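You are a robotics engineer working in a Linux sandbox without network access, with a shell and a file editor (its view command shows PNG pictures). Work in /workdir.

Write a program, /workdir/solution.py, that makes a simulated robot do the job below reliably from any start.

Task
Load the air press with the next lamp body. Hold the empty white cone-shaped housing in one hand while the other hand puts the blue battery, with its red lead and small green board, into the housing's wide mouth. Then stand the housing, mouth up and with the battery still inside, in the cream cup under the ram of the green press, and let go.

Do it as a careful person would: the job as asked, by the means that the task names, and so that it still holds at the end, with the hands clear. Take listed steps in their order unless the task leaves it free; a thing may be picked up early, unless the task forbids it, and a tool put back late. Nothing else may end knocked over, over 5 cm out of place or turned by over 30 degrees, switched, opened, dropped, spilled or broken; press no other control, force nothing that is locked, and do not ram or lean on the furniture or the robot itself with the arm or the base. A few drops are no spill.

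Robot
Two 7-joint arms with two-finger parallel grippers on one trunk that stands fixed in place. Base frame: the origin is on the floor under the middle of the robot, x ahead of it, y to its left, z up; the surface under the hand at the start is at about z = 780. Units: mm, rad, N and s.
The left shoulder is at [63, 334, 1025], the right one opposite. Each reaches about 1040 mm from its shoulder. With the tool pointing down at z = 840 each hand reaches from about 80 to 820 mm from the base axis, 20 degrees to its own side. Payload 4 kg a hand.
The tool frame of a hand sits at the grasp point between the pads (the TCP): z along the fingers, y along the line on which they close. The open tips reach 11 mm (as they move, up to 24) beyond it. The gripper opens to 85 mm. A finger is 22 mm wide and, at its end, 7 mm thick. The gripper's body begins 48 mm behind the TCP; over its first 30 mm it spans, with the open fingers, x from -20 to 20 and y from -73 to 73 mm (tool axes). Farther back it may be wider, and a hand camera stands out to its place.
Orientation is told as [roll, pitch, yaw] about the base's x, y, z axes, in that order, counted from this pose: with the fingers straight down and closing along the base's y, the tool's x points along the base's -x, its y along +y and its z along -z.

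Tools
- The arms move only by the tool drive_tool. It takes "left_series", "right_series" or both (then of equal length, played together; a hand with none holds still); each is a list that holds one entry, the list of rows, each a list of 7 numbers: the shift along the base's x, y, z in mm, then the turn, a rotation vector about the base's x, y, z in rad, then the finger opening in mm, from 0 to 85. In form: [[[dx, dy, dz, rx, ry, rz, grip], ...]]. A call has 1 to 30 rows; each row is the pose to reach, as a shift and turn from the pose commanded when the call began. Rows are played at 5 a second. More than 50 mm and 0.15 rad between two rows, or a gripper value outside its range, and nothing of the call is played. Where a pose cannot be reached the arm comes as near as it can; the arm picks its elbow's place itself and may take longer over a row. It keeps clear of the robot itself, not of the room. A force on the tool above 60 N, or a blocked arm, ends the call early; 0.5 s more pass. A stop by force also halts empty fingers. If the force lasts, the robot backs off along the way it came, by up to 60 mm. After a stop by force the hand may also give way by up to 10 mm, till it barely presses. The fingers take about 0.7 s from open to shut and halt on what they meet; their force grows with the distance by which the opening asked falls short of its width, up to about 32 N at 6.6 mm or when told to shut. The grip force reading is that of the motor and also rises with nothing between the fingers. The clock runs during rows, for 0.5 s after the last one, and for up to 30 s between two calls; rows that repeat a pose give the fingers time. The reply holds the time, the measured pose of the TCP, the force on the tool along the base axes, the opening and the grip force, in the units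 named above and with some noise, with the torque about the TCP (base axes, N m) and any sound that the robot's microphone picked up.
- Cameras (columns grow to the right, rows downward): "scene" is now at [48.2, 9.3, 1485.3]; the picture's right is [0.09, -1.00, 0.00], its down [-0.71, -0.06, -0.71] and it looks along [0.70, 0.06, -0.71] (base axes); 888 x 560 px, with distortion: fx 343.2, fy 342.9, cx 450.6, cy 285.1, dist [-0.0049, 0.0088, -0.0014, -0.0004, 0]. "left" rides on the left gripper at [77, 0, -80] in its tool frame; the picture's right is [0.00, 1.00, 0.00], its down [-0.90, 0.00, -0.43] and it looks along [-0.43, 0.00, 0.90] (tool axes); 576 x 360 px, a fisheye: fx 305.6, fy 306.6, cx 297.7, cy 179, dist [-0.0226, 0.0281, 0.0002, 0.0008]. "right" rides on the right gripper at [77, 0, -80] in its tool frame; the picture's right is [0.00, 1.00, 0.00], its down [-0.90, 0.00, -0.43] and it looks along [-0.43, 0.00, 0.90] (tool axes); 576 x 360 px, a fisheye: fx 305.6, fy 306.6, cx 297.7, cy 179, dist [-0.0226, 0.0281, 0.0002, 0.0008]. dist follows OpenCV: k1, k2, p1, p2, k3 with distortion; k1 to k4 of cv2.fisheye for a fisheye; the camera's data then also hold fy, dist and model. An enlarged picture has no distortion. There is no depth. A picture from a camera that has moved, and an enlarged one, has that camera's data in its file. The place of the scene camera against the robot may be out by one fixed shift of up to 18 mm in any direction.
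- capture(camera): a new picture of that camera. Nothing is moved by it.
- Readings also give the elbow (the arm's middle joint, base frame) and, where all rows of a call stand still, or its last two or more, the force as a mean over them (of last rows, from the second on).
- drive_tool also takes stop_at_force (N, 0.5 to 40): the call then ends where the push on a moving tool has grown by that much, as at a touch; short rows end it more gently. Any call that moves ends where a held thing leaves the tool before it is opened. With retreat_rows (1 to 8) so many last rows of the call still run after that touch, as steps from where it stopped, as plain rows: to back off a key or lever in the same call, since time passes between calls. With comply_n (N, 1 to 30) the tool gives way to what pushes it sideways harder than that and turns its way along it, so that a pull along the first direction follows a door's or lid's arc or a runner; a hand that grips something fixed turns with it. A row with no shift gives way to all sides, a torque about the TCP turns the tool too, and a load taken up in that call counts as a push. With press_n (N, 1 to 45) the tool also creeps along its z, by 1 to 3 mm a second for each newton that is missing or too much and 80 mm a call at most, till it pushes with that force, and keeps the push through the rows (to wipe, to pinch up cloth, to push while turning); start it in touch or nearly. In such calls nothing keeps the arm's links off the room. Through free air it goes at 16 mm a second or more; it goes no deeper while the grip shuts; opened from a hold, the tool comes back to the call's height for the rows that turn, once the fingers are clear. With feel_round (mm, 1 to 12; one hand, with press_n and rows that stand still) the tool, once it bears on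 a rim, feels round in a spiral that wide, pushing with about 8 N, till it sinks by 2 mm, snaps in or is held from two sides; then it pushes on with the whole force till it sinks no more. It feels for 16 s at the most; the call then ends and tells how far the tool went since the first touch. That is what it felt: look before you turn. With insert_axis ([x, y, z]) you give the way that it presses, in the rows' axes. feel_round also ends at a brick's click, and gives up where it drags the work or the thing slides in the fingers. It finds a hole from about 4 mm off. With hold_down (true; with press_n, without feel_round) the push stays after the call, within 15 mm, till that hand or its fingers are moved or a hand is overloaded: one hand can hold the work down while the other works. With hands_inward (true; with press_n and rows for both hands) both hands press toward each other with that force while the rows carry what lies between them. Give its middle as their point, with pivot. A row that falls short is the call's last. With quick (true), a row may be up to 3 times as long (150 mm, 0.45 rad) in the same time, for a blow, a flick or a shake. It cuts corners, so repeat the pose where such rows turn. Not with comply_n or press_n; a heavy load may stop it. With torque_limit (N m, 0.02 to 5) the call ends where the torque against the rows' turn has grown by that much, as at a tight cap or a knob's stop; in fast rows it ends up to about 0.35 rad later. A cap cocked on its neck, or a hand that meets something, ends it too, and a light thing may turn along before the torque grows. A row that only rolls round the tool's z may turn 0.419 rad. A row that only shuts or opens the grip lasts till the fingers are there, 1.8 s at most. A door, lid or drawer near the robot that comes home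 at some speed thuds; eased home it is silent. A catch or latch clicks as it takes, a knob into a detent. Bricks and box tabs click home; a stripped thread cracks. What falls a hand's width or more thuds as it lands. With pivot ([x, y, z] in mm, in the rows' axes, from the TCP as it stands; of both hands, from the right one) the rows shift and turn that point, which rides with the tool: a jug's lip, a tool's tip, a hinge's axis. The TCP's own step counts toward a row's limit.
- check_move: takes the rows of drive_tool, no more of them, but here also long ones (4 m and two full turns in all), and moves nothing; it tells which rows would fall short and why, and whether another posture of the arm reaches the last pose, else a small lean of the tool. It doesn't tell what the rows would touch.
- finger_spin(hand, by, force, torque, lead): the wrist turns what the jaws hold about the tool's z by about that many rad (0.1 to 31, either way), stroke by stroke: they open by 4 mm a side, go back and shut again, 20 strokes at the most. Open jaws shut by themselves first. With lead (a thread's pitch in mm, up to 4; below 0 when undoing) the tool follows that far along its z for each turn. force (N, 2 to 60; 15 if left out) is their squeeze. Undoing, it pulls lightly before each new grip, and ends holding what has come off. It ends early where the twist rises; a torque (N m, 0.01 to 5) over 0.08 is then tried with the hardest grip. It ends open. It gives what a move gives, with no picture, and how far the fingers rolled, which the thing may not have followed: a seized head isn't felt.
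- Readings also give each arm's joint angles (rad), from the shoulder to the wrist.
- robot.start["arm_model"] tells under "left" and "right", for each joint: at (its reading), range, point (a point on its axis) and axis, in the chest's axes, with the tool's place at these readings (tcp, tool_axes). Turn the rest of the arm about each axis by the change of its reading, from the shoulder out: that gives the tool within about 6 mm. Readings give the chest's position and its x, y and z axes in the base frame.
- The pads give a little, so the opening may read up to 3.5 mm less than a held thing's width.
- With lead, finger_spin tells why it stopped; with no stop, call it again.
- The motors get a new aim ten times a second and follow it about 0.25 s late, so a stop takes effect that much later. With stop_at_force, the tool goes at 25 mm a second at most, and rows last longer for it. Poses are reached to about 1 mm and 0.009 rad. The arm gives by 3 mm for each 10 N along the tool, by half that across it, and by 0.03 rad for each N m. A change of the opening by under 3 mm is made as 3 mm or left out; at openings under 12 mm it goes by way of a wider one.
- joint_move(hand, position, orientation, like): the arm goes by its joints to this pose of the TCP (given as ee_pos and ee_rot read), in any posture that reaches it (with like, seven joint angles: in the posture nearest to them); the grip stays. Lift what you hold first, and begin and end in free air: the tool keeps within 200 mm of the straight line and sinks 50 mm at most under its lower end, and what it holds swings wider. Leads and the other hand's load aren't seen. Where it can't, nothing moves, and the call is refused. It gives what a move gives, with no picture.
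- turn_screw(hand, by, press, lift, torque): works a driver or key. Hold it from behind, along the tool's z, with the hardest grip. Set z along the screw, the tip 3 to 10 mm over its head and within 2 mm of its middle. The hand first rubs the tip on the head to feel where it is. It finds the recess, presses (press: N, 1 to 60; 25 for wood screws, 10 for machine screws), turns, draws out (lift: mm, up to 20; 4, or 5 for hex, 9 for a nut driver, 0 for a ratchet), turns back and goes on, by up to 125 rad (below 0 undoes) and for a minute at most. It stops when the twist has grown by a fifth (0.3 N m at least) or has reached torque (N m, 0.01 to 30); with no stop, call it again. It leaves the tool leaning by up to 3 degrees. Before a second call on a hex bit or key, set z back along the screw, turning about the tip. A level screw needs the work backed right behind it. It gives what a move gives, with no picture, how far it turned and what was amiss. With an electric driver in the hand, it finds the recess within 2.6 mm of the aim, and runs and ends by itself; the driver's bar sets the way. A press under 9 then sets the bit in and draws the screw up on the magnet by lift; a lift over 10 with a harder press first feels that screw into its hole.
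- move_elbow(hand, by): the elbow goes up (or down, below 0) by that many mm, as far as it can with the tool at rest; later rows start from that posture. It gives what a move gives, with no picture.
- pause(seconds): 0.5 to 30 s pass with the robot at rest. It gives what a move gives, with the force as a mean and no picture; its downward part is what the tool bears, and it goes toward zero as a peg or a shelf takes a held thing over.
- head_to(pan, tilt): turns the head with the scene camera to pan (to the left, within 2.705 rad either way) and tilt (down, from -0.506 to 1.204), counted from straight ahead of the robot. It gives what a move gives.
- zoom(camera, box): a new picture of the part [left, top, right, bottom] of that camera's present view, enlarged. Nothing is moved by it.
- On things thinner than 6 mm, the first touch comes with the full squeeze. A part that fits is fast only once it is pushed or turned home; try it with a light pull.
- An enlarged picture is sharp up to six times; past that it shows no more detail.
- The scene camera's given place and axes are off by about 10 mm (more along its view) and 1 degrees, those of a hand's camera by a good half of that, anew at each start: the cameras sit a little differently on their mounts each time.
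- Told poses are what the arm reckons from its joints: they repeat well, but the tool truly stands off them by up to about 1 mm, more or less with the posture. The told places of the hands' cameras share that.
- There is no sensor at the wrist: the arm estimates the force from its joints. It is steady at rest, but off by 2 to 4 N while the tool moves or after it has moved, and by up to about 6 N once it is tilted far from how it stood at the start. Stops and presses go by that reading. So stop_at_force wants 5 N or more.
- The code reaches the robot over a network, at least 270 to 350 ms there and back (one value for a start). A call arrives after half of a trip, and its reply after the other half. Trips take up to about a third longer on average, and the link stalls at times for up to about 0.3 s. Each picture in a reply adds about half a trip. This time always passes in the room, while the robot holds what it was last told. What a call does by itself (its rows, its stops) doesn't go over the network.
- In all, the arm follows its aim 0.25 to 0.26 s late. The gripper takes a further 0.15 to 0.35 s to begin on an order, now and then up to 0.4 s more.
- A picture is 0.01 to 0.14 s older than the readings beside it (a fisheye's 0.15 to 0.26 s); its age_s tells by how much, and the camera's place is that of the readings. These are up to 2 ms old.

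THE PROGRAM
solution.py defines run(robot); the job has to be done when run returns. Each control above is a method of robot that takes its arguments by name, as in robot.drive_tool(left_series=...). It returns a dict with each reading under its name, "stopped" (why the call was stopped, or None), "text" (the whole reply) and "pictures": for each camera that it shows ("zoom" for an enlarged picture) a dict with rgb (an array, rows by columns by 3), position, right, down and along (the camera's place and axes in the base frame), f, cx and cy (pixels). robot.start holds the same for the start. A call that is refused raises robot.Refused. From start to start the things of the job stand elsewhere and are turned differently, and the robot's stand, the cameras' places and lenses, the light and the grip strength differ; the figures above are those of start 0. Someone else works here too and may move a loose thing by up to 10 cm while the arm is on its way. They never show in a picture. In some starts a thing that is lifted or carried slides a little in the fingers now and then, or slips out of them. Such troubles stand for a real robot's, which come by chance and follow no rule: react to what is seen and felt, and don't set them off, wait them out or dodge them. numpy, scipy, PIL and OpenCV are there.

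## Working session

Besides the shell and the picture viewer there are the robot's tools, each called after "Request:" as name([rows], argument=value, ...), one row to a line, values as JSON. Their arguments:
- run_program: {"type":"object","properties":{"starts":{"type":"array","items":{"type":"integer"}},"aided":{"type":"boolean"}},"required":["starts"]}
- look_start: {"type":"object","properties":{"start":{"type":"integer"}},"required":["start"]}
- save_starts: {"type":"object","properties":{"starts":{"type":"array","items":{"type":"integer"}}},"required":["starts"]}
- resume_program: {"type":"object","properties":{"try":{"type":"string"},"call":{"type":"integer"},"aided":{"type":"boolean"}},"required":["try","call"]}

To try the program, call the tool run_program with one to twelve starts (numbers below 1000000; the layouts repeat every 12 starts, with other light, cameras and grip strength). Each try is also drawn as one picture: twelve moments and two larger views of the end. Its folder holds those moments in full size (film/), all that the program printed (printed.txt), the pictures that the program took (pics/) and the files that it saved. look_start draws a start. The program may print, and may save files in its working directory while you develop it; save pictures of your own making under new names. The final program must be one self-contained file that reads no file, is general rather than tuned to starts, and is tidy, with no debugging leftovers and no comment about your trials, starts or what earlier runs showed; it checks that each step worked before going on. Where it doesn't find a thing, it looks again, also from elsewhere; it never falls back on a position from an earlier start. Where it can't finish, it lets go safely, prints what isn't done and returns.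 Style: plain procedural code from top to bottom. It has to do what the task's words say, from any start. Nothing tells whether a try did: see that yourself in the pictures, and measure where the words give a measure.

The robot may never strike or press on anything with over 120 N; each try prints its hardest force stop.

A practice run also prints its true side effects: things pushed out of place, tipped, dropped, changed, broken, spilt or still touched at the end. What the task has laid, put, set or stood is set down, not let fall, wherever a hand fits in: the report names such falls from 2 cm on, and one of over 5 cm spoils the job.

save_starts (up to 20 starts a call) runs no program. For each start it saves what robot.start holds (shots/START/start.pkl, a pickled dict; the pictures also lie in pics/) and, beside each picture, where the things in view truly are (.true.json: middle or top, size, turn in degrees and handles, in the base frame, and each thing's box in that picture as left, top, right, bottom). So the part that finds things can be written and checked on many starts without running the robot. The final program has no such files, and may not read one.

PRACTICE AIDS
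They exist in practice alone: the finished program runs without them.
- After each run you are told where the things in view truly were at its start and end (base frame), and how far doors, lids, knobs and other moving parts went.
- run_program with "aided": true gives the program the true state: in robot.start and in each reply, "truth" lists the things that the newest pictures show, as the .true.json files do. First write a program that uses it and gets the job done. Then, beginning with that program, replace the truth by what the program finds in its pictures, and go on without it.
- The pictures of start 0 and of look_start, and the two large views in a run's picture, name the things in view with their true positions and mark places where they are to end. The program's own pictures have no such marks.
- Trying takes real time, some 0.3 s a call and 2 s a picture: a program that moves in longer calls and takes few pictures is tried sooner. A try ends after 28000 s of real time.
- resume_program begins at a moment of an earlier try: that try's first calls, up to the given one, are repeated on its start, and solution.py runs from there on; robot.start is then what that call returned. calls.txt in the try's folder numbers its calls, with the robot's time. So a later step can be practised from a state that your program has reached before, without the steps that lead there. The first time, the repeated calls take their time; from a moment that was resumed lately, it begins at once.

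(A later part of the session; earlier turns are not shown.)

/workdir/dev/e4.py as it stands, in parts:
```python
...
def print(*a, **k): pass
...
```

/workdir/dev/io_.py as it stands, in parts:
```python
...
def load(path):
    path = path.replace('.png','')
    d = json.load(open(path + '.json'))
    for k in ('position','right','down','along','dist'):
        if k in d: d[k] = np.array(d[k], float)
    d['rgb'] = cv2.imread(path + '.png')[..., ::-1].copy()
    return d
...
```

Request:
run_program(starts=[42,43,44], aided=true)

```text
start 42: the program ran to its end; ended at 628 s after 360 calls; force stops 0; side effects: none; picture: runs/012_start42/film.png
truly, at the start (base frame, mm): fitted housing middle [480.0, -50.0, 816.0], turned -90.0 degrees; battery middle [650.0, 150.0, 812.0], turned -90.0 degrees; press nest top [726.0, -296.0, 871.0], turned -78.0 degrees; press ram middle [726.0, -296.0, 1079.0], slid to 0.0 (shut 0.0, open 105.0); driver board middle [650.0, 138.0, 834.0], turned to 0.0 degrees (shut 0.0, open 170.0); green press button middle [646.0, -191.0, 857.0], slid to -0.0 (shut 0.0, open 5.0); thin nylon block middle [655.0, -278.0, 840.0], turned -78.0 degrees
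truly, at the end (base frame, mm): fitted housing middle [726.0, -296.0, 907.0], turned -126.0 degrees; battery middle [725.0, -301.0, 911.0], turned -60.0 degrees; press nest top [726.0, -296.0, 871.0], turned -78.0 degrees; battery lead middle [721.0, -300.0, 948.0], turned to 2.2 degrees (shut 0.0, open 110.0); battery lead middle [725.0, -301.0, 952.0], turned to 6.0 degrees (shut 0.0, open 110.0); battery lead middle [727.0, -317.0, 944.0], turned to -24.9 degrees (shut 0.0, open 110.0); battery lead middle [727.0, -309.0, 949.0], turned to 26.8 degrees (shut 0.0, open 110.0); driver board middle [728.0, -314.0, 926.0], turned to 4.8 degrees (shut 0.0, open 170.0); press ram middle [726.0, -296.0, 1079.0], slid to 0.0 (shut 0.0, open 105.0); thin nylon block middle [655.0, -278.0, 840.0], turned -78.0 degrees; green press button middle [646.0, -191.0, 857.0], slid to -0.0 (shut 0.0, open 5.0); air hose middle [783.0, -266.0, 913.0]; thick nylon block middle [783.0, -266.0, 848.0], turned -78.0 degrees; red air valve lever middle [855.0, -530.0, 885.0], turned to 0.0 degrees (shut 0.0, open 90.0)
truly, parts that move: press ram slides from 0 (shut) to 105 (open) mm: 0 at the start, 0 to 0 on the way, 0 at the end; driver board turns from 0 (shut) to 170 (open) degrees: 0 at the start, -2.5 to 13.9 on the way, 4.8 at the end; green press button slides from 0 (shut) to 5 (open) mm: -0 at the start, -0 to -0 on the way, -0 at the end; battery lead turns from 0 (shut) to 110 (open) degrees: 0.2 at the start, 0.2 to 0.2 on the way, 0.2 at the end; battery lead turns from 0 (shut) to 110 (open) degrees: 0.3 at the start, 0.3 to 0.3 on the way, 0.3 at the end; battery lead turns from 0 (shut) to 110 (open) degrees: -0 at the start, -0 to -0 on the way, -0 at the end; battery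 lead turns from 0 (shut) to 110 (open) degrees: 0 at the start, 0 to 0 on the way, 0 at the end; battery lead turns from 0 (shut) to 110 (open) degrees: 0.3 at the start, 0.3 to 0.3 on the way, 0.3 at the end
The housing stands in the cup of the press with the battery inside.

start 43: the program ran to its end; ended at 412 s after 283 calls; force stops 0; side effects: fitted was dropped, not set down; picture: runs/012_start43/film.png
truly, at the start (base frame, mm): fitted housing middle [530.0, -150.0, 816.0], turned -90.0 degrees; battery middle [700.0, 50.0, 812.0], turned -90.0 degrees; press nest top [776.0, -396.0, 871.0], turned -78.0 degrees; green press button middle [696.0, -291.0, 857.0], slid to -0.0 (shut 0.0, open 5.0); press ram middle [776.0, -396.0, 1079.0], slid to 0.0 (shut 0.0, open 105.0); thin nylon block middle [705.0, -378.0, 840.0], turned -78.0 degrees; air hose middle [833.0, -366.0, 913.0]; thick nylon block middle [833.0, -366.0, 848.0], turned -78.0 degrees
truly, at the end (base frame, mm): fitted housing middle [565.0, -258.0, 816.0], turned 92.0 degrees; battery middle [518.0, 27.0, 789.0], turned -14.0 degrees; press nest top [776.0, -396.0, 871.0], turned -78.0 degrees; battery lead middle [509.0, -4.0, 803.0], turned to -58.9 degrees (shut 0.0, open 110.0); battery lead middle [506.0, -4.0, 798.0], turned to -34.3 degrees (shut 0.0, open 110.0); battery lead middle [516.0, -3.0, 800.0], turned to 34.3 degrees (shut 0.0, open 110.0); battery lead middle [523.0, -2.0, 792.0], turned to -32.6 degrees (shut 0.0, open 110.0); driver board middle [528.0, 15.0, 789.0], turned to 47.3 degrees (shut 0.0, open 170.0); green press button middle [696.0, -291.0, 857.0], slid to -0.0 (shut 0.0, open 5.0); thin nylon block middle [705.0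, -378.0, 840.0], turned -78.0 degrees; press ram middle [776.0, -396.0, 1079.0], slid to 0.0 (shut 0.0, open 105.0); air hose middle [833.0, -366.0, 913.0]; thick nylon block middle [833.0, -366.0, 848.0], turned -78.0 degrees
truly, parts that move: green press button slides from 0 (shut) to 5 (open) mm: -0 at the start, -0 to -0 on the way, -0 at the end; press ram slides from 0 (shut) to 105 (open) mm: 0 at the start, 0 to 0 on the way, 0 at the end; driver board turns from 0 (shut) to 170 (open) degrees: 0 at the start, -2.1 to 47.3 on the way, 47.3 at the end; battery lead turns from 0 (shut) to 110 (open) degrees: 0.3 at the start, -13.2 to 0.3 on the way, -13.2 at the end; battery lead turns from 0 (shut) to 110 (open) degrees: 0.3 at the start, 0.3 to 0.3 on the way, 0.3 at the end; battery lead turns from 0 (shut) to 110 (open) degrees: 0.2 at the start, 0.2 to 0.2 on the way, 0.2 at the end; battery lead turns from 0 (shut) to 110 (open) degrees: -0 at the start, -0 to -0 on the way, -0 at the end; battery lead turns from 0 (shut) to 110 (open) degrees: 0 at the start, 0 to 0 on the way, 0 at the end
Not done: the loaded housing does not stand in the press, as the battery could not be picked up.

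start 44: the program ran to its end; ended at 177 s after 113 calls; force stops 0; side effects: none; picture: runs/012_start44/film.png
truly, at the start (base frame, mm): fitted housing middle [580.0, 0.0, 816.0], turned -90.0 degrees; battery middle [750.0, 200.0, 812.0], turned -90.0 degrees; press nest top [826.0, -246.0, 871.0], turned -78.0 degrees; driver board middle [750.0, 188.0, 834.0], turned to 0.0 degrees (shut 0.0, open 170.0)
truly, at the end (base frame, mm): fitted housing middle [579.0, -2.0, 816.0], turned -61.0 degrees; battery middle [735.0, 215.0, 789.0], turned -34.0 degrees; press nest top [826.0, -246.0, 871.0], turned -78.0 degrees; battery lead middle [748.0, 249.0, 788.0], turned to 11.5 degrees (shut 0.0, open 110.0); battery lead middle [752.0, 251.0, 784.0], turned to -6.7 degrees (shut 0.0, open 110.0); battery lead middle [759.0, 245.0, 783.0], turned to 0.5 degrees (shut 0.0, open 110.0); driver board middle [755.0, 222.0, 788.0], turned to 1.1 degrees (shut 0.0, open 170.0); battery lead middle [765.0, 237.0, 786.0], turned to -11.5 degrees (shut 0.0, open 110.0); thin nylon block middle [755.0, -228.0, 840.0], turned -78.0 degrees; green press button middle [746.0, -141.0, 857.0], slid to -0.0 (shut 0.0, open 5.0); press ram middle [826.0, -246.0, 1079.0], slid to 0.0 (shut 0.0, open 105.0); LED plate middle [946.0, 532.0, 781.0], turned -38.0 degrees; air hose middle [883.0, -216.0, 913.0]
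truly, parts that move: driver board turns from 0 (shut) to 170 (open) degrees: 0 at the start, -0.1 to 1.1 on the way, 1.1 at the end; green press button slides from 0 (shut) to 5 (open) mm: -0 at the start, -0 to -0 on the way, -0 at the end; press ram slides from 0 (shut) to 105 (open) mm: 0 at the start, 0 to 0 on the way, 0 at the end; battery lead turns from 0 (shut) to 110 (open) degrees: 0.2 at the start, 0.2 to 0.2 on the way, 0.2 at the end; battery lead turns from 0 (shut) to 110 (open) degrees: 0.3 at the start, 0.3 to 0.3 on the way, 0.3 at the end; battery lead turns from 0 (shut) to 110 (open) degrees: -0 at the start, -0 to -0 on the way, -0 at the end; battery lead turns from 0 (shut) to 110 (open) degrees: 0 at the start, 0 to 0 on the way, 0 at the end; battery lead turns from 0 (shut) to 110 (open) degrees: 0.3 at the start, 0.3 to 0.3 on the way, 0.3 at the end
Not done: the loaded housing does not stand in the press, as the battery could not be picked up.
```

```bash
cd /workdir && for s in 42 43 44; do echo == $s; grep -E "^(ROUND|RESULT|approach|put_back|load_b|check_battery.*False)" runs/012_start$s/log.txt | cut -c1-170 | sed 's/(battery, //; s/, None//g'| awk '{k=$1; sub(/#.*/,"",k); if(k!="approach"||++n<=3||/True/)print; if(k=="ROUND")n=0}'; done; echo; sed -n '/ROUND 1/,$p' runs/012_start44/log.txt | grep -v fit# | cut -c1-250 | sed 's/ F\[[^]]*\]//; s/| f.* b/| b/' | sed -n 2,12p
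```

```text
== 42
approach#15 (housing, ([479.4 -51.8 780.0], [0.000 0.000 1.000])) -> (True, ([480.4 -50.7 780.0], [0.000 0.000 1.000]))
ROUND 0
approach#33 ([652.7 152.1 780.0], [0.000 0.000 1.000], [0.038 -0.999 0.000])) -> (True, ([651.1 149.4 780.0], [0.000 0.000 1.000], [0.038 -0.999 0.000]))
RESULT 0 line_up True room 77.2 lean 0.36
ROUND 1
approach#66 ([597.7 163.2 789.3], [0.256 0.967 -0.000])) -> (True, ([601.0 161.0 789.3], [0.175 0.985 0.000]))
RESULT 1 line_up True room 69.0 lean 0.90
ROUND 2
approach#99 ([656.2 143.2 780.0], [0.000 0.000 1.000], [-0.999 0.042 0.000])) -> (True, ([648.2 142.0 780.0], [0.000 0.000 1.000], [-0.998 -0.058 0.000]))
RESULT 2 line_up True room 75.7 lean 0.25
ROUND 3
approach#138 ([468.5 114.3 789.3], [-0.568 0.823 0.000])) -> (True, ([467.5 113.9 789.3], [-0.514 0.858 0.000]))
RESULT 3 line_up True room 67.5 lean 1.08
ROUND 4
approach#166 ([512.8 105.8 780.0], [0.000 0.000 1.000], [-0.958 0.287 0.000])) -> (False, ([514.5 107.3 780.0], [0.000 0.000 1.000], [0.732 0.682 0.000]))
approach#179 ([514.5 107.3 780.0], [0.000 0.000 1.000], [0.732 0.682 0.000])) -> (False, ([513.3 104.4 780.0], [0.000 0.000 1.000], [0.219 0.976 0.000]))
approach#185 ([513.3 104.4 780.0], [0.000 0.000 1.000], [0.219 0.976 0.000])) -> (False, ([515.4 103.9 780.0], [0.000 0.000 1.000], [-0.737 0.675 0.000]))
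approach#196 ([515.4 103.9 780.0], [0.000 0.000 1.000], [-0.737 0.675 0.000])) -> (True, ([513.1 105.8 780.0], [0.000 0.000 1.000], [0.853 0.523 0.000]))
RESULT 4 line_up True room 77.7 lean 0.36
put_back#220 (housing) -> None
approach#246 (housing, ([478.9 -53.3 780.0], [0.000 0.000 1.000])) -> (True, ([479.8 -52.1 780.0], [0.000 0.000 1.000]))
approach#265 ([571.8 119.2 789.3], [0.907 -0.421 -0.000])) -> (True, ([575.0 123.1 789.3], [0.854 -0.520 -0.000]))
put_back#301 (battery) -> None
load_battery#301 () -> False
approach#319 ([473.5 120.9 789.3], [0.769 -0.639 -0.000])) -> (True, ([480.2 126.2 789.3], [0.673 -0.739 -0.000]))
load_battery#340 () -> True
== 43
approach#15 (housing, ([509.7 -152.7 780.0], [0.000 0.000 1.000])) -> (True, ([530.0 -150.2 780.0], [0.000 0.000 1.000]))
ROUND 0
approach#33 ([679.5 48.5 780.0], [0.000 0.000 1.000], [-0.062 -0.998 0.000])) -> (True, ([701.4 50.4 780.0], [0.000 0.000 1.000], [-0.012 -1.000 0.000]))
RESULT 0 line_up True room 77.4 lean 0.35
ROUND 1
approach#60 ([640.8 64.0 780.0], [0.000 0.000 1.000], [-0.062 -0.998 0.000])) -> (False, ([653.3 65.2 789.3], [0.997 0.079 0.000]))
approach#64 ([653.3 65.2 789.3], [0.997 0.079 0.000])) -> (False, ([715.5 70.5 789.3], [-0.996 -0.092 -0.000]))
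approach#74 ([715.5 70.5 789.3], [-0.996 -0.092 -0.000])) -> (True, ([716.3 71.4 789.3], [-0.990 -0.139 -0.000]))
RESULT 1 line_up True room 71.1 lean 0.92
ROUND 2
approach#102 ([484.5 147.9 780.0], [0.000 0.000 1.000], [-0.936 -0.351 0.000])) -> (False, ([549.8 162.3 789.3], [-0.942 -0.335 -0.000]))
approach#112 ([549.8 162.3 789.3], [-0.942 -0.335 -0.000])) -> (False, ([493.5 143.8 780.0], [0.000 0.000 1.000], [0.969 0.247 0.000]))
approach#117 ([493.5 143.8 780.0], [0.000 0.000 1.000], [0.969 0.247 0.000])) -> (False, ([549.6 161.5 789.3], [-0.947 -0.321 -0.000]))
approach#128 ([549.6 161.5 789.3], [-0.947 -0.321 -0.000])) -> (True, ([545.7 162.4 789.3], [-0.947 -0.322 -0.000]))
RESULT 2 line_up True room 76.4 lean 0.34
ROUND 3
approach#172 ([599.9 82.9 789.3], [-0.839 -0.543 0.000])) -> (True, ([620.1 83.2 789.3], [-0.826 -0.563 -0.000]))
RESULT 3 line_up True room 68.1 lean 0.97
ROUND 4
approach#215 ([526.7 63.6 789.3], [-0.199 -0.980 -0.000])) -> (False, ([515.5 3.8 780.0], [0.000 0.000 1.000], [0.170 0.985 0.000]))
approach#220 ([515.5 3.8 780.0], [0.000 0.000 1.000], [0.170 0.985 0.000])) -> (False, ([526.0 50.5 780.0], [0.000 0.000 1.000], [0.469 -0.883 0.000]))
approach#225 ([526.0 50.5 780.0], [0.000 0.000 1.000], [0.469 -0.883 0.000])) -> (False, ([525.8 59.1 789.3], [-0.189 -0.982 0.000]))
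put_back#279 (housing) -> None
== 44
approach#15 (housing, ([568.9 21.0 780.0], [0.000 0.000 1.000])) -> (True, ([578.8 -0.6 780.0], [0.000 0.000 1.000]))
ROUND 0
approach#33 ([735.9 225.6 780.0], [0.000 0.000 1.000], [-0.012 -1.000 0.000])) -> (True, ([750.3 199.1 780.0], [0.000 0.000 1.000], [0.038 -0.999 0.000]))
RESULT 0 line_up True room 77.0 lean 0.39
ROUND 1
approach#60 ([703.1 213.4 789.3], [0.575 0.818 0.000])) -> (False, ([715.8 186.1 789.3], [0.583 0.813 0.000]))
approach#70 ([715.8 186.1 789.3], [0.583 0.813 0.000])) -> (False, ([717.8 186.4 789.3], [0.514 0.858 0.000]))
approach#78 ([717.8 186.4 789.3], [0.514 0.858 0.000])) -> (False, ([717.8 186.1 789.3], [0.501 0.865 0.000]))
put_back#111 (housing) -> None

sight#56 (scene, battery) -> ([703.1 213.4 789.3], [0.575 0.818 0.000], None)
  #57 105s joint left [689.8, 269.8, 980.3] w85.2 g0.0 q0.1 0.9 0.1 0.7 -0.2 1.6 2.2   | b[735.0, 215.0, 789.0] t90
  #58 106s drive left [709.5, 267.7, 926.2] w85.2 g0.1 q0.1 1.0 0.1 0.7 -0.2 1.5 2.2   | b[735.0, 215.0, 789.0] t90
sight#60 (left, battery, ([703.1 213.4 789.3], [0.575 0.818 0.000], None)) -> ([715.8 186.1 789.3], [0.583 0.813 0.000], None)
approach#60 (battery, ([703.1 213.4 789.3], [0.575 0.818 0.000], None)) -> (False, ([715.8 186.1 789.3], [0.583 0.813 0.000], None))
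  #61 110s drive left [689.2, 269.8, 979.1] w85.2 g0.0 q0.1 0.9 0.1 0.7 -0.2 1.6 2.2   | b[735.0, 215.0, 789.0] t90
  #62 112s drive left [602.8, 309.4, 980.3] w85.2 g0.1 q-0.2 1.0 -0.0 0.7 -0.5 2.0 2.3   | b[735.0, 215.0, 789.0] t90
  #63 113s drive left [623.1, 308.9, 900.4] w85.2 g0.1 q-0.2 1.1 -0.0 0.6 -0.4 1.9 2.4   | b[735.0, 215.0, 789.0] t90
sight#65 (left, battery, ([715.8 186.1 789.3], [0.583 0.813 0.000], None)) -> ([718.0 185.9 789.3], [0.522 0.853 0.000], None)
  #66 117s drive left [665.6, 297.6, 885.2] w85.2 g0.0 q-0.2 1.4 -0.7 0.1 0.1 2.0 2.1  ['left hand out of reach, approached as far as the arm can: row 3 (row 3: joint 6 at its end (1 is at the shoulder); short by 22.0 mm and 0.017 
sight#68 (left, battery, ([718.0 185.9 789.3], [0.522 0.853 0.000], None)) -> ([717.8 186.4 789.3], [0.514 0.858 0.000], None)
```

```bash
cd /workdir && sed -n '/ROUND 4/,$p' runs/012_start43/log.txt | grep -v fit# | cut -c1-330 | sed 's/ F\[[^]]*\]//; s/ q-\?[0-9][-0-9. ]*//; s/, None//g' | awk 'NR<9 || (/ right /&&++n<30)' | cut -c1-200; echo; sed -n '/sight#274\|#27[0-9] /,$p' runs/012_start43/log.txt | tail -8 | cut -c1-250; echo;  sed -n '/approach#265/,/load_battery#301/p' runs/012_start42/log.txt | grep -E "fit#|check_b|drive left" | cut -c1-250 | sed 's/ F\[[^]]*\]//; s/| f.* b/| b/' | tail -16
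```

```text
ROUND 4
sight#200 (scene, battery) -> None
sight#202 (left, battery) -> ([526.7 63.6 789.3], [-0.199 -0.980 -0.000])
  #203 308s drive right [448.5, -302.7, 943.3] w62.4 g23.8| f[449.0, -301.0, 916.0] t0 b[518.0, 27.0, 789.0] t90
  #204 312s drive left [459.9, -36.2, 978.8] w85.3 g0.1| f[449.0, -301.0, 916.0] t0 b[518.0, 27.0, 789.0] t90
  #205 314s drive left [472.7, -51.1, 900.8] w85.3 g0.1| f[449.0, -301.0, 916.0] t0 b[518.0, 27.0, 789.0] t90
sight#209 (left, battery, ([526.7 63.6 789.3], [-0.199 -0.980 -0.000])) -> ([527.0 57.6 789.3], [-0.265 -0.964 0.000])
  #210 318s drive left [500.7, -39.2, 849.5] w85.3 g0.1| f[449.0, -301.0, 916.0] t0 b[518.0, 27.0, 789.0] t90
  #275 402s drive right [448.2, -302.4, 980.6] w62.4 g24.1| f[449.0, -301.0, 953.0] t0 b[518.0, 27.0, 789.0] t90
  #276 404s drive right [531.3, -158.2, 978.5] w62.4 g23.6| f[531.0, -159.0, 952.0] t3 b[518.0, 27.0, 789.0] t90
  #277 406s drive right [531.5, -157.2, 975.3] w62.4 g23.6STOP stopped in row 4 (right hand): the force on the tool changed by as much as was asked (hand on the other arm); the commanded pose now lies
  #278 408s drive right [532.7, -157.9, 974.6] w85.7 g0.0['heard: thud'] | f[565.0, -258.0, 816.0] t180 b[518.0, 27.0, 789.0] t90
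  #279 410s drive right [523.8, -226.4, 988.4] w85.3 g0.0| f[565.0, -258.0, 816.0] t180 b[518.0, 27.0, 789.0] t90
  #280 412s drive right [464.4, -299.9, 999.4] w85.3 g0.0| f[565.0, -258.0, 816.0] t180 b[518.0, 27.0, 789.0] t90

approach#274 (battery, ([531.8 59.4 789.3], [-0.283 -0.959 -0.000], None)) -> (False, ([515.9 3.4 780.0], [0.000 0.000 1.000], [0.121 0.993 0.000]))
  #275 402s drive right [448.2, -302.4, 980.6] w62.4 g24.1 F[-1.8, 0.5, 1.7] q-0.7 0.8 -0.1 1.9 2.2 -1.6 -0.4   | f[449.0, -301.0, 953.0] t0 b[518.0, 27.0, 789.0] t90
  #276 404s drive right [531.3, -158.2, 978.5] w62.4 g23.6 F[-1.2, -10.6, 0.9] q-0.4 0.8 -0.2 1.8 1.9 -1.4 -0.5   | f[531.0, -159.0, 952.0] t3 b[518.0, 27.0, 789.0] t90
  #277 406s drive right [531.5, -157.2, 975.3] w62.4 g23.6 F[-1.7, -0.1, 1.5] q-0.4 0.8 -0.2 1.8 1.9 -1.4 -0.5 STOP stopped in row 4 (right hand): the force on the tool changed by as much as was asked (hand on the other arm); the commanded pose now l
  #278 408s drive right [532.7, -157.9, 974.6] w85.7 g0.0 F[0.4, 0.1, 1.5] q-0.4 0.8 -0.2 1.8 1.9 -1.4 -0.5  ['heard: thud'] | f[565.0, -258.0, 816.0] t180 b[518.0, 27.0, 789.0] t90
  #279 410s drive right [523.8, -226.4, 988.4] w85.3 g0.0 F[-1.6, 0.4, 2.6] q-0.5 0.8 -0.1 1.8 2.0 -1.5 -0.6   | f[565.0, -258.0, 816.0] t180 b[518.0, 27.0, 789.0] t90
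put_back#279 (housing) -> None
  #280 412s drive right [464.4, -299.9, 999.4] w85.3 g0.0 F[-1.1, 0.8, 1.0] q-0.6 0.4 0.0 2.2 1.9 -1.2 -0.6   | f[565.0, -258.0, 816.0] t180 b[518.0, 27.0, 789.0] t90

  #279 501s drive left [515.1, 101.0, 978.8] w22.4 g31.8 q-0.2 2.0 -2.8 1.9 1.6 1.8 3.1  ['left hand out of reach, approached as far as the arm can: row 1 (row 1: joint 7 at its end (1 is at the shoulder); short by 14.0 mm and 0.087 
      fit#283 ([500.2 107.3 925.2], [0.303 -0.432 0.850], 0.90)
check_battery#283 () -> True
  #284 504s drive left [513.7, 99.9, 978.3] w22.4 g31.3 q-0.2 2.0 -2.8 1.9 1.6 1.8 3.0  ['left hand out of reach, approached as far as the arm can: row 1 (row 1: joint 7 at its end (1 is at the shoulder); short by 14.0 mm and 0.087 r
      fit#288 ([499.3 106.9 924.9], [0.303 -0.432 0.850], 0.86)
check_battery#288 () -> True
  #289 508s drive left [513.5, 99.4, 978.2] w22.4 g32.2 q-0.2 2.0 -2.8 1.9 1.6 1.8 3.1  ['left hand out of reach, approached as far as the arm can: row 1 (row 1: joint 7 at its end (1 is at the shoulder); short by 14.0 mm and 0.087 r
      fit#293 ([498.4 105.5 924.4], [0.301 -0.427 0.853], 0.87)
check_battery#293 () -> True
  #294 512s drive left [470.5, 166.2, 971.4] w22.4 g32.1 q-0.6 2.0 -2.6 2.0 1.4 1.7 3.1   | b[464.0, 159.0, 944.0] t31
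      fit#296 ([450.3 0.2 881.7], [0.002 -0.003 1.000], 1.00)
  #297 514s drive left [470.7, 165.9, 979.4] w22.4 g31.5 q-0.6 2.0 -2.6 2.0 1.4 1.7 3.1   | b[464.0, 159.0, 952.0] t31
  #298 516s drive left [477.0, 167.1, 983.4] w22.4 g31.6 q-0.4 2.0 -2.9 2.0 1.5 1.9 3.1 STOP stopped in row 1 (left hand): the arm was blocked; the commanded pose is now the measured one ['left hand out of reach, approached as far a
  #299 518s drive left [479.5, 169.8, 986.4] w22.4 g31.2 q-0.4 2.0 -2.9 2.0 1.5 1.9 3.1 STOP stopped in row 2 (left hand): the arm was blocked (upper arm on something outside); the commanded pose is now the measured one  | f[450.0,
  #300 519s drive left [479.5, 169.9, 986.4] w48.0 g0.2 q-0.4 2.0 -2.9 2.0 1.5 1.9 3.1  ['heard: thud'] | b[502.0, 101.0, 789.0] t90
  #301 521s drive left [480.4, 197.0, 989.4] w48.0 g0.1 q-0.3 2.0 -3.1 1.9 1.5 2.0 3.1  ['left hand out of reach, approached as far as the arm can: row 3 (row 3: joint 3, 6, 7 at its end (1 is at the shoulder); short by 15.0 mm and 0
```

```bash
cd /workdir && sed -n '/approach#265/,/#279/p' runs/012_start42/log.txt | grep -E " left " | cut -c1-210 | sed 's/ F\[[^]]*\]//; s/| f.* b/| b/'; echo; sed -n '/approach#138/,/RESULT 3/p' runs/012_start42/log.txt | grep -E " left " | cut -c1-210 | sed 's/ F\[[^]]*\]//; s/| f.* b/| b/'; python - <<'E'
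import pickle,numpy as np,re,glob
L=pickle.load(open('runs/012_start42/log.pkl','rb')); m=L[0][2]['arm_model']['left']
print(m.keys()); print(np.round(m['range'],2).tolist()); print(np.round(m['point']).tolist(), m['tcp'], m['at'])
for i in range(266,280):
    n,kw,r=L[i]
    if n=='joint_move': print(i,kw,r['left_joint angles'],r['text'][:200])
# support statistics standing vs lying
from collections import defaultdict
R=defaultdict(list)
for d in glob.glob('runs/009*')+glob.glob('runs/01[12]*'):
    t=open(d+'/log.txt').read(); L=pickle.load(open(d+'/log.pkl','rb')); T={}; TT={}
    for i,(n,kw,r) in enumerate(L): T={**T,**{x['name']:x for x in r.get('truth',[])}}; TT[i]=T
    for c,z1,s1,z2,s2,cam,th in re.findall(r'fit#(\d+) \(\[\S+ \S+ (\S+)\].*, ([\d.]+)\)\n +fit#\d+ \(\[\S+ \S+ (\S+)\].*, ([\d.]+)\)\nsight#\d+ \((\w+), (\w+).*-> \(',t):
        b=TT[int(c)].get('battery' if th=='battery' else 'fitted housing')
        if b: R[th,cam=='scene',b['centre'][2]<808].append((float(s1)-float(s2),float(s1),float(z1)-780,float(z2)-789))
for k,v in sorted(R.items()):
    v=np.array(sorted(v)); print(k,len(v),'diff pct',np.percentile(v[:,0],[0,10,50,90,100]).round(2),'dz stand',np.percentile(v[:,2],[0,10,50,90,100]).round(0),'dz lie',np.percentile(v[:,3],[0,10,50,90,100]).round(0))
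    if k[0]=='battery' and not k[1]: print((v[-8:] if k[2] else v[:8]).round(2).tolist())
E
```

```text
  #266 482s drive left [621.6, 95.2, 806.9] w23.2 g32.3 q0.1 1.1 -0.6 1.0 0.6 1.3 3.0   | b[601.0, 105.0, 790.0] t90
  #267 483s drive left [622.2, 95.2, 837.2] w22.7 g32.2 q0.1 1.0 -0.6 1.0 0.6 1.3 3.0   | b[602.0, 105.0, 819.0] t90
  #269 489s drive left [621.2, 95.2, 980.6] w22.4 g31.9 q0.2 0.9 -0.7 0.7 0.5 1.7 3.1   | b[601.0, 105.0, 962.0] t90
  #270 493s drive left [517.3, 102.7, 979.2] w22.4 g32.0 q-0.3 2.0 -2.8 1.9 1.6 1.8 3.1  ['left hand out of reach, approached as far as the arm can: row 13 (row 13: joint 7 at its end (1 is at 
  #274 498s drive left [516.2, 101.9, 978.9] w22.4 g31.6 q-0.2 2.0 -2.8 1.9 1.6 1.9 3.1  ['left hand out of reach, approached as far as the arm can: row 1 (row 1: joint 7 at its end (1 is at th
  #279 501s drive left [515.1, 101.0, 978.8] w22.4 g31.8 q-0.2 2.0 -2.8 1.9 1.6 1.8 3.1  ['left hand out of reach, approached as far as the arm can: row 1 (row 1: joint 7 at its end (1 is at th

  #139 253s drive left [434.2, 167.5, 806.9] w22.4 g31.8 q-0.3 0.7 -0.6 2.3 -0.5 -0.0 1.4   | b[449.0, 139.0, 789.0] t90
  #140 255s drive left [434.3, 167.5, 836.6] w22.4 g31.8 q-0.3 0.5 -0.6 2.3 -0.6 0.1 1.4   | b[449.0, 140.0, 819.0] t90
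  #142 261s drive left [434.5, 168.0, 978.9] w22.4 g31.9 q-0.3 0.1 -0.4 2.1 -0.5 0.7 1.2   | b[449.0, 140.0, 961.0] t90
  #143 270s joint left [464.3, 106.1, 980.0] w22.4 g31.7 q-0.6 0.8 -0.7 1.8 -0.7 1.0 -1.0   | b[464.0, 87.0, 948.0] t1
  #144 271s drive left [463.1, 107.1, 959.7] w22.4 g31.6 q-0.6 0.8 -0.7 1.8 -0.8 1.0 -0.9   | b[463.0, 88.0, 928.0] t1
  #148 276s drive left [453.6, 17.6, 960.4] w22.4 g31.7 q-0.4 0.8 -0.8 1.9 -0.9 0.8 -0.9   | b[453.0, -2.0, 929.0] t0
  #153 279s drive left [454.0, 17.2, 961.2] w22.4 g32.4 q-0.4 0.8 -0.8 1.8 -0.8 0.8 -1.0   | b[452.0, -1.0, 929.0] t4
dict_keys(['at', 'range', 'point', 'axis', 'slides', 'tcp', 'tool_axes'])
[[-3.05, 3.05], [-2.2, 2.2], [-3.05, 3.05], [0.03, 2.53], [-3.05, 3.05], [-2.04, 2.04], [-3.05, 3.05]]
[[60.0, 330.0, -128.0], [61.0, 335.0, 0.0], [126.0, 332.0, 200.0], [186.0, 316.0, 401.0], [354.0, 193.0, 415.0], [441.0, 133.0, 422.0], [440.0, 133.0, 254.0]] [440.5, 132.8, 112.1] [0.15446, 0.31329, -0.47997, 1.22836, 0.14364, 1.6331, 2.53527]
('battery', False, False) 60 diff pct [0.02 0.23 0.37 0.41 0.48] dz stand [-6. -2.  0.  2.  3.] dz lie [-13.  -6.   8.  21.  36.]
[[0.02, 0.66, -1.4, -10.1], [0.05, 0.64, -0.1, 6.1], [0.05, 0.67, 0.2, -3.4], [0.1, 0.68, -0.2, -0.6], [0.19, 0.76, -6.3, 0.0], [0.22, 0.95, -2.1, 3.5], [0.23, 0.8, -0.1, -13.1], [0.27, 0.9, 1.3, 8.7]]
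('battery', False, True) 87 diff pct [-0.98 -0.79 -0.5  -0.35 -0.2 ] dz stand [-44. -23.  -6.  14.  44.] dz lie [-1.  0.  8. 16. 23.]
[[-0.35, 0.64, -20.5, 5.6], [-0.33, 0.56, 20.3, 10.1], [-0.32, 0.67, -5.0, 13.7], [-0.29, 0.69, -12.4, 7.5], [-0.29, 0.45, -10.7, 10.5], [-0.27, 0.72, 1.9, 17.7], [-0.26, 0.72, -6.2, 17.3], [-0.2, 0.62, 8.1, 8.9]]
('battery', True, False) 18 diff pct [-0.12 -0.11 -0.01  0.06  0.19] dz stand [-15. -13.  -5.   6.  20.] dz lie [-9. -4.  4. 15. 25.]
('battery', True, True) 13 diff pct [-0.82 -0.81 -0.66 -0.21 -0.13] dz stand [-69. -31.  -4.  22.  23.] dz lie [-2. 13. 20. 29. 42.]
('housing', False, False) 51 diff pct [0.31 0.38 0.51 0.62 0.73] dz stand [-2. -1.  0.  1.  2.] dz lie [-6. -1.  5. 13. 19.]
('housing', True, False) 17 diff pct [0.33 0.34 0.52 0.6  0.61] dz stand [-7. -3.  2. 11. 30.] dz lie [-38. -17.  15.  47.  48.]
```

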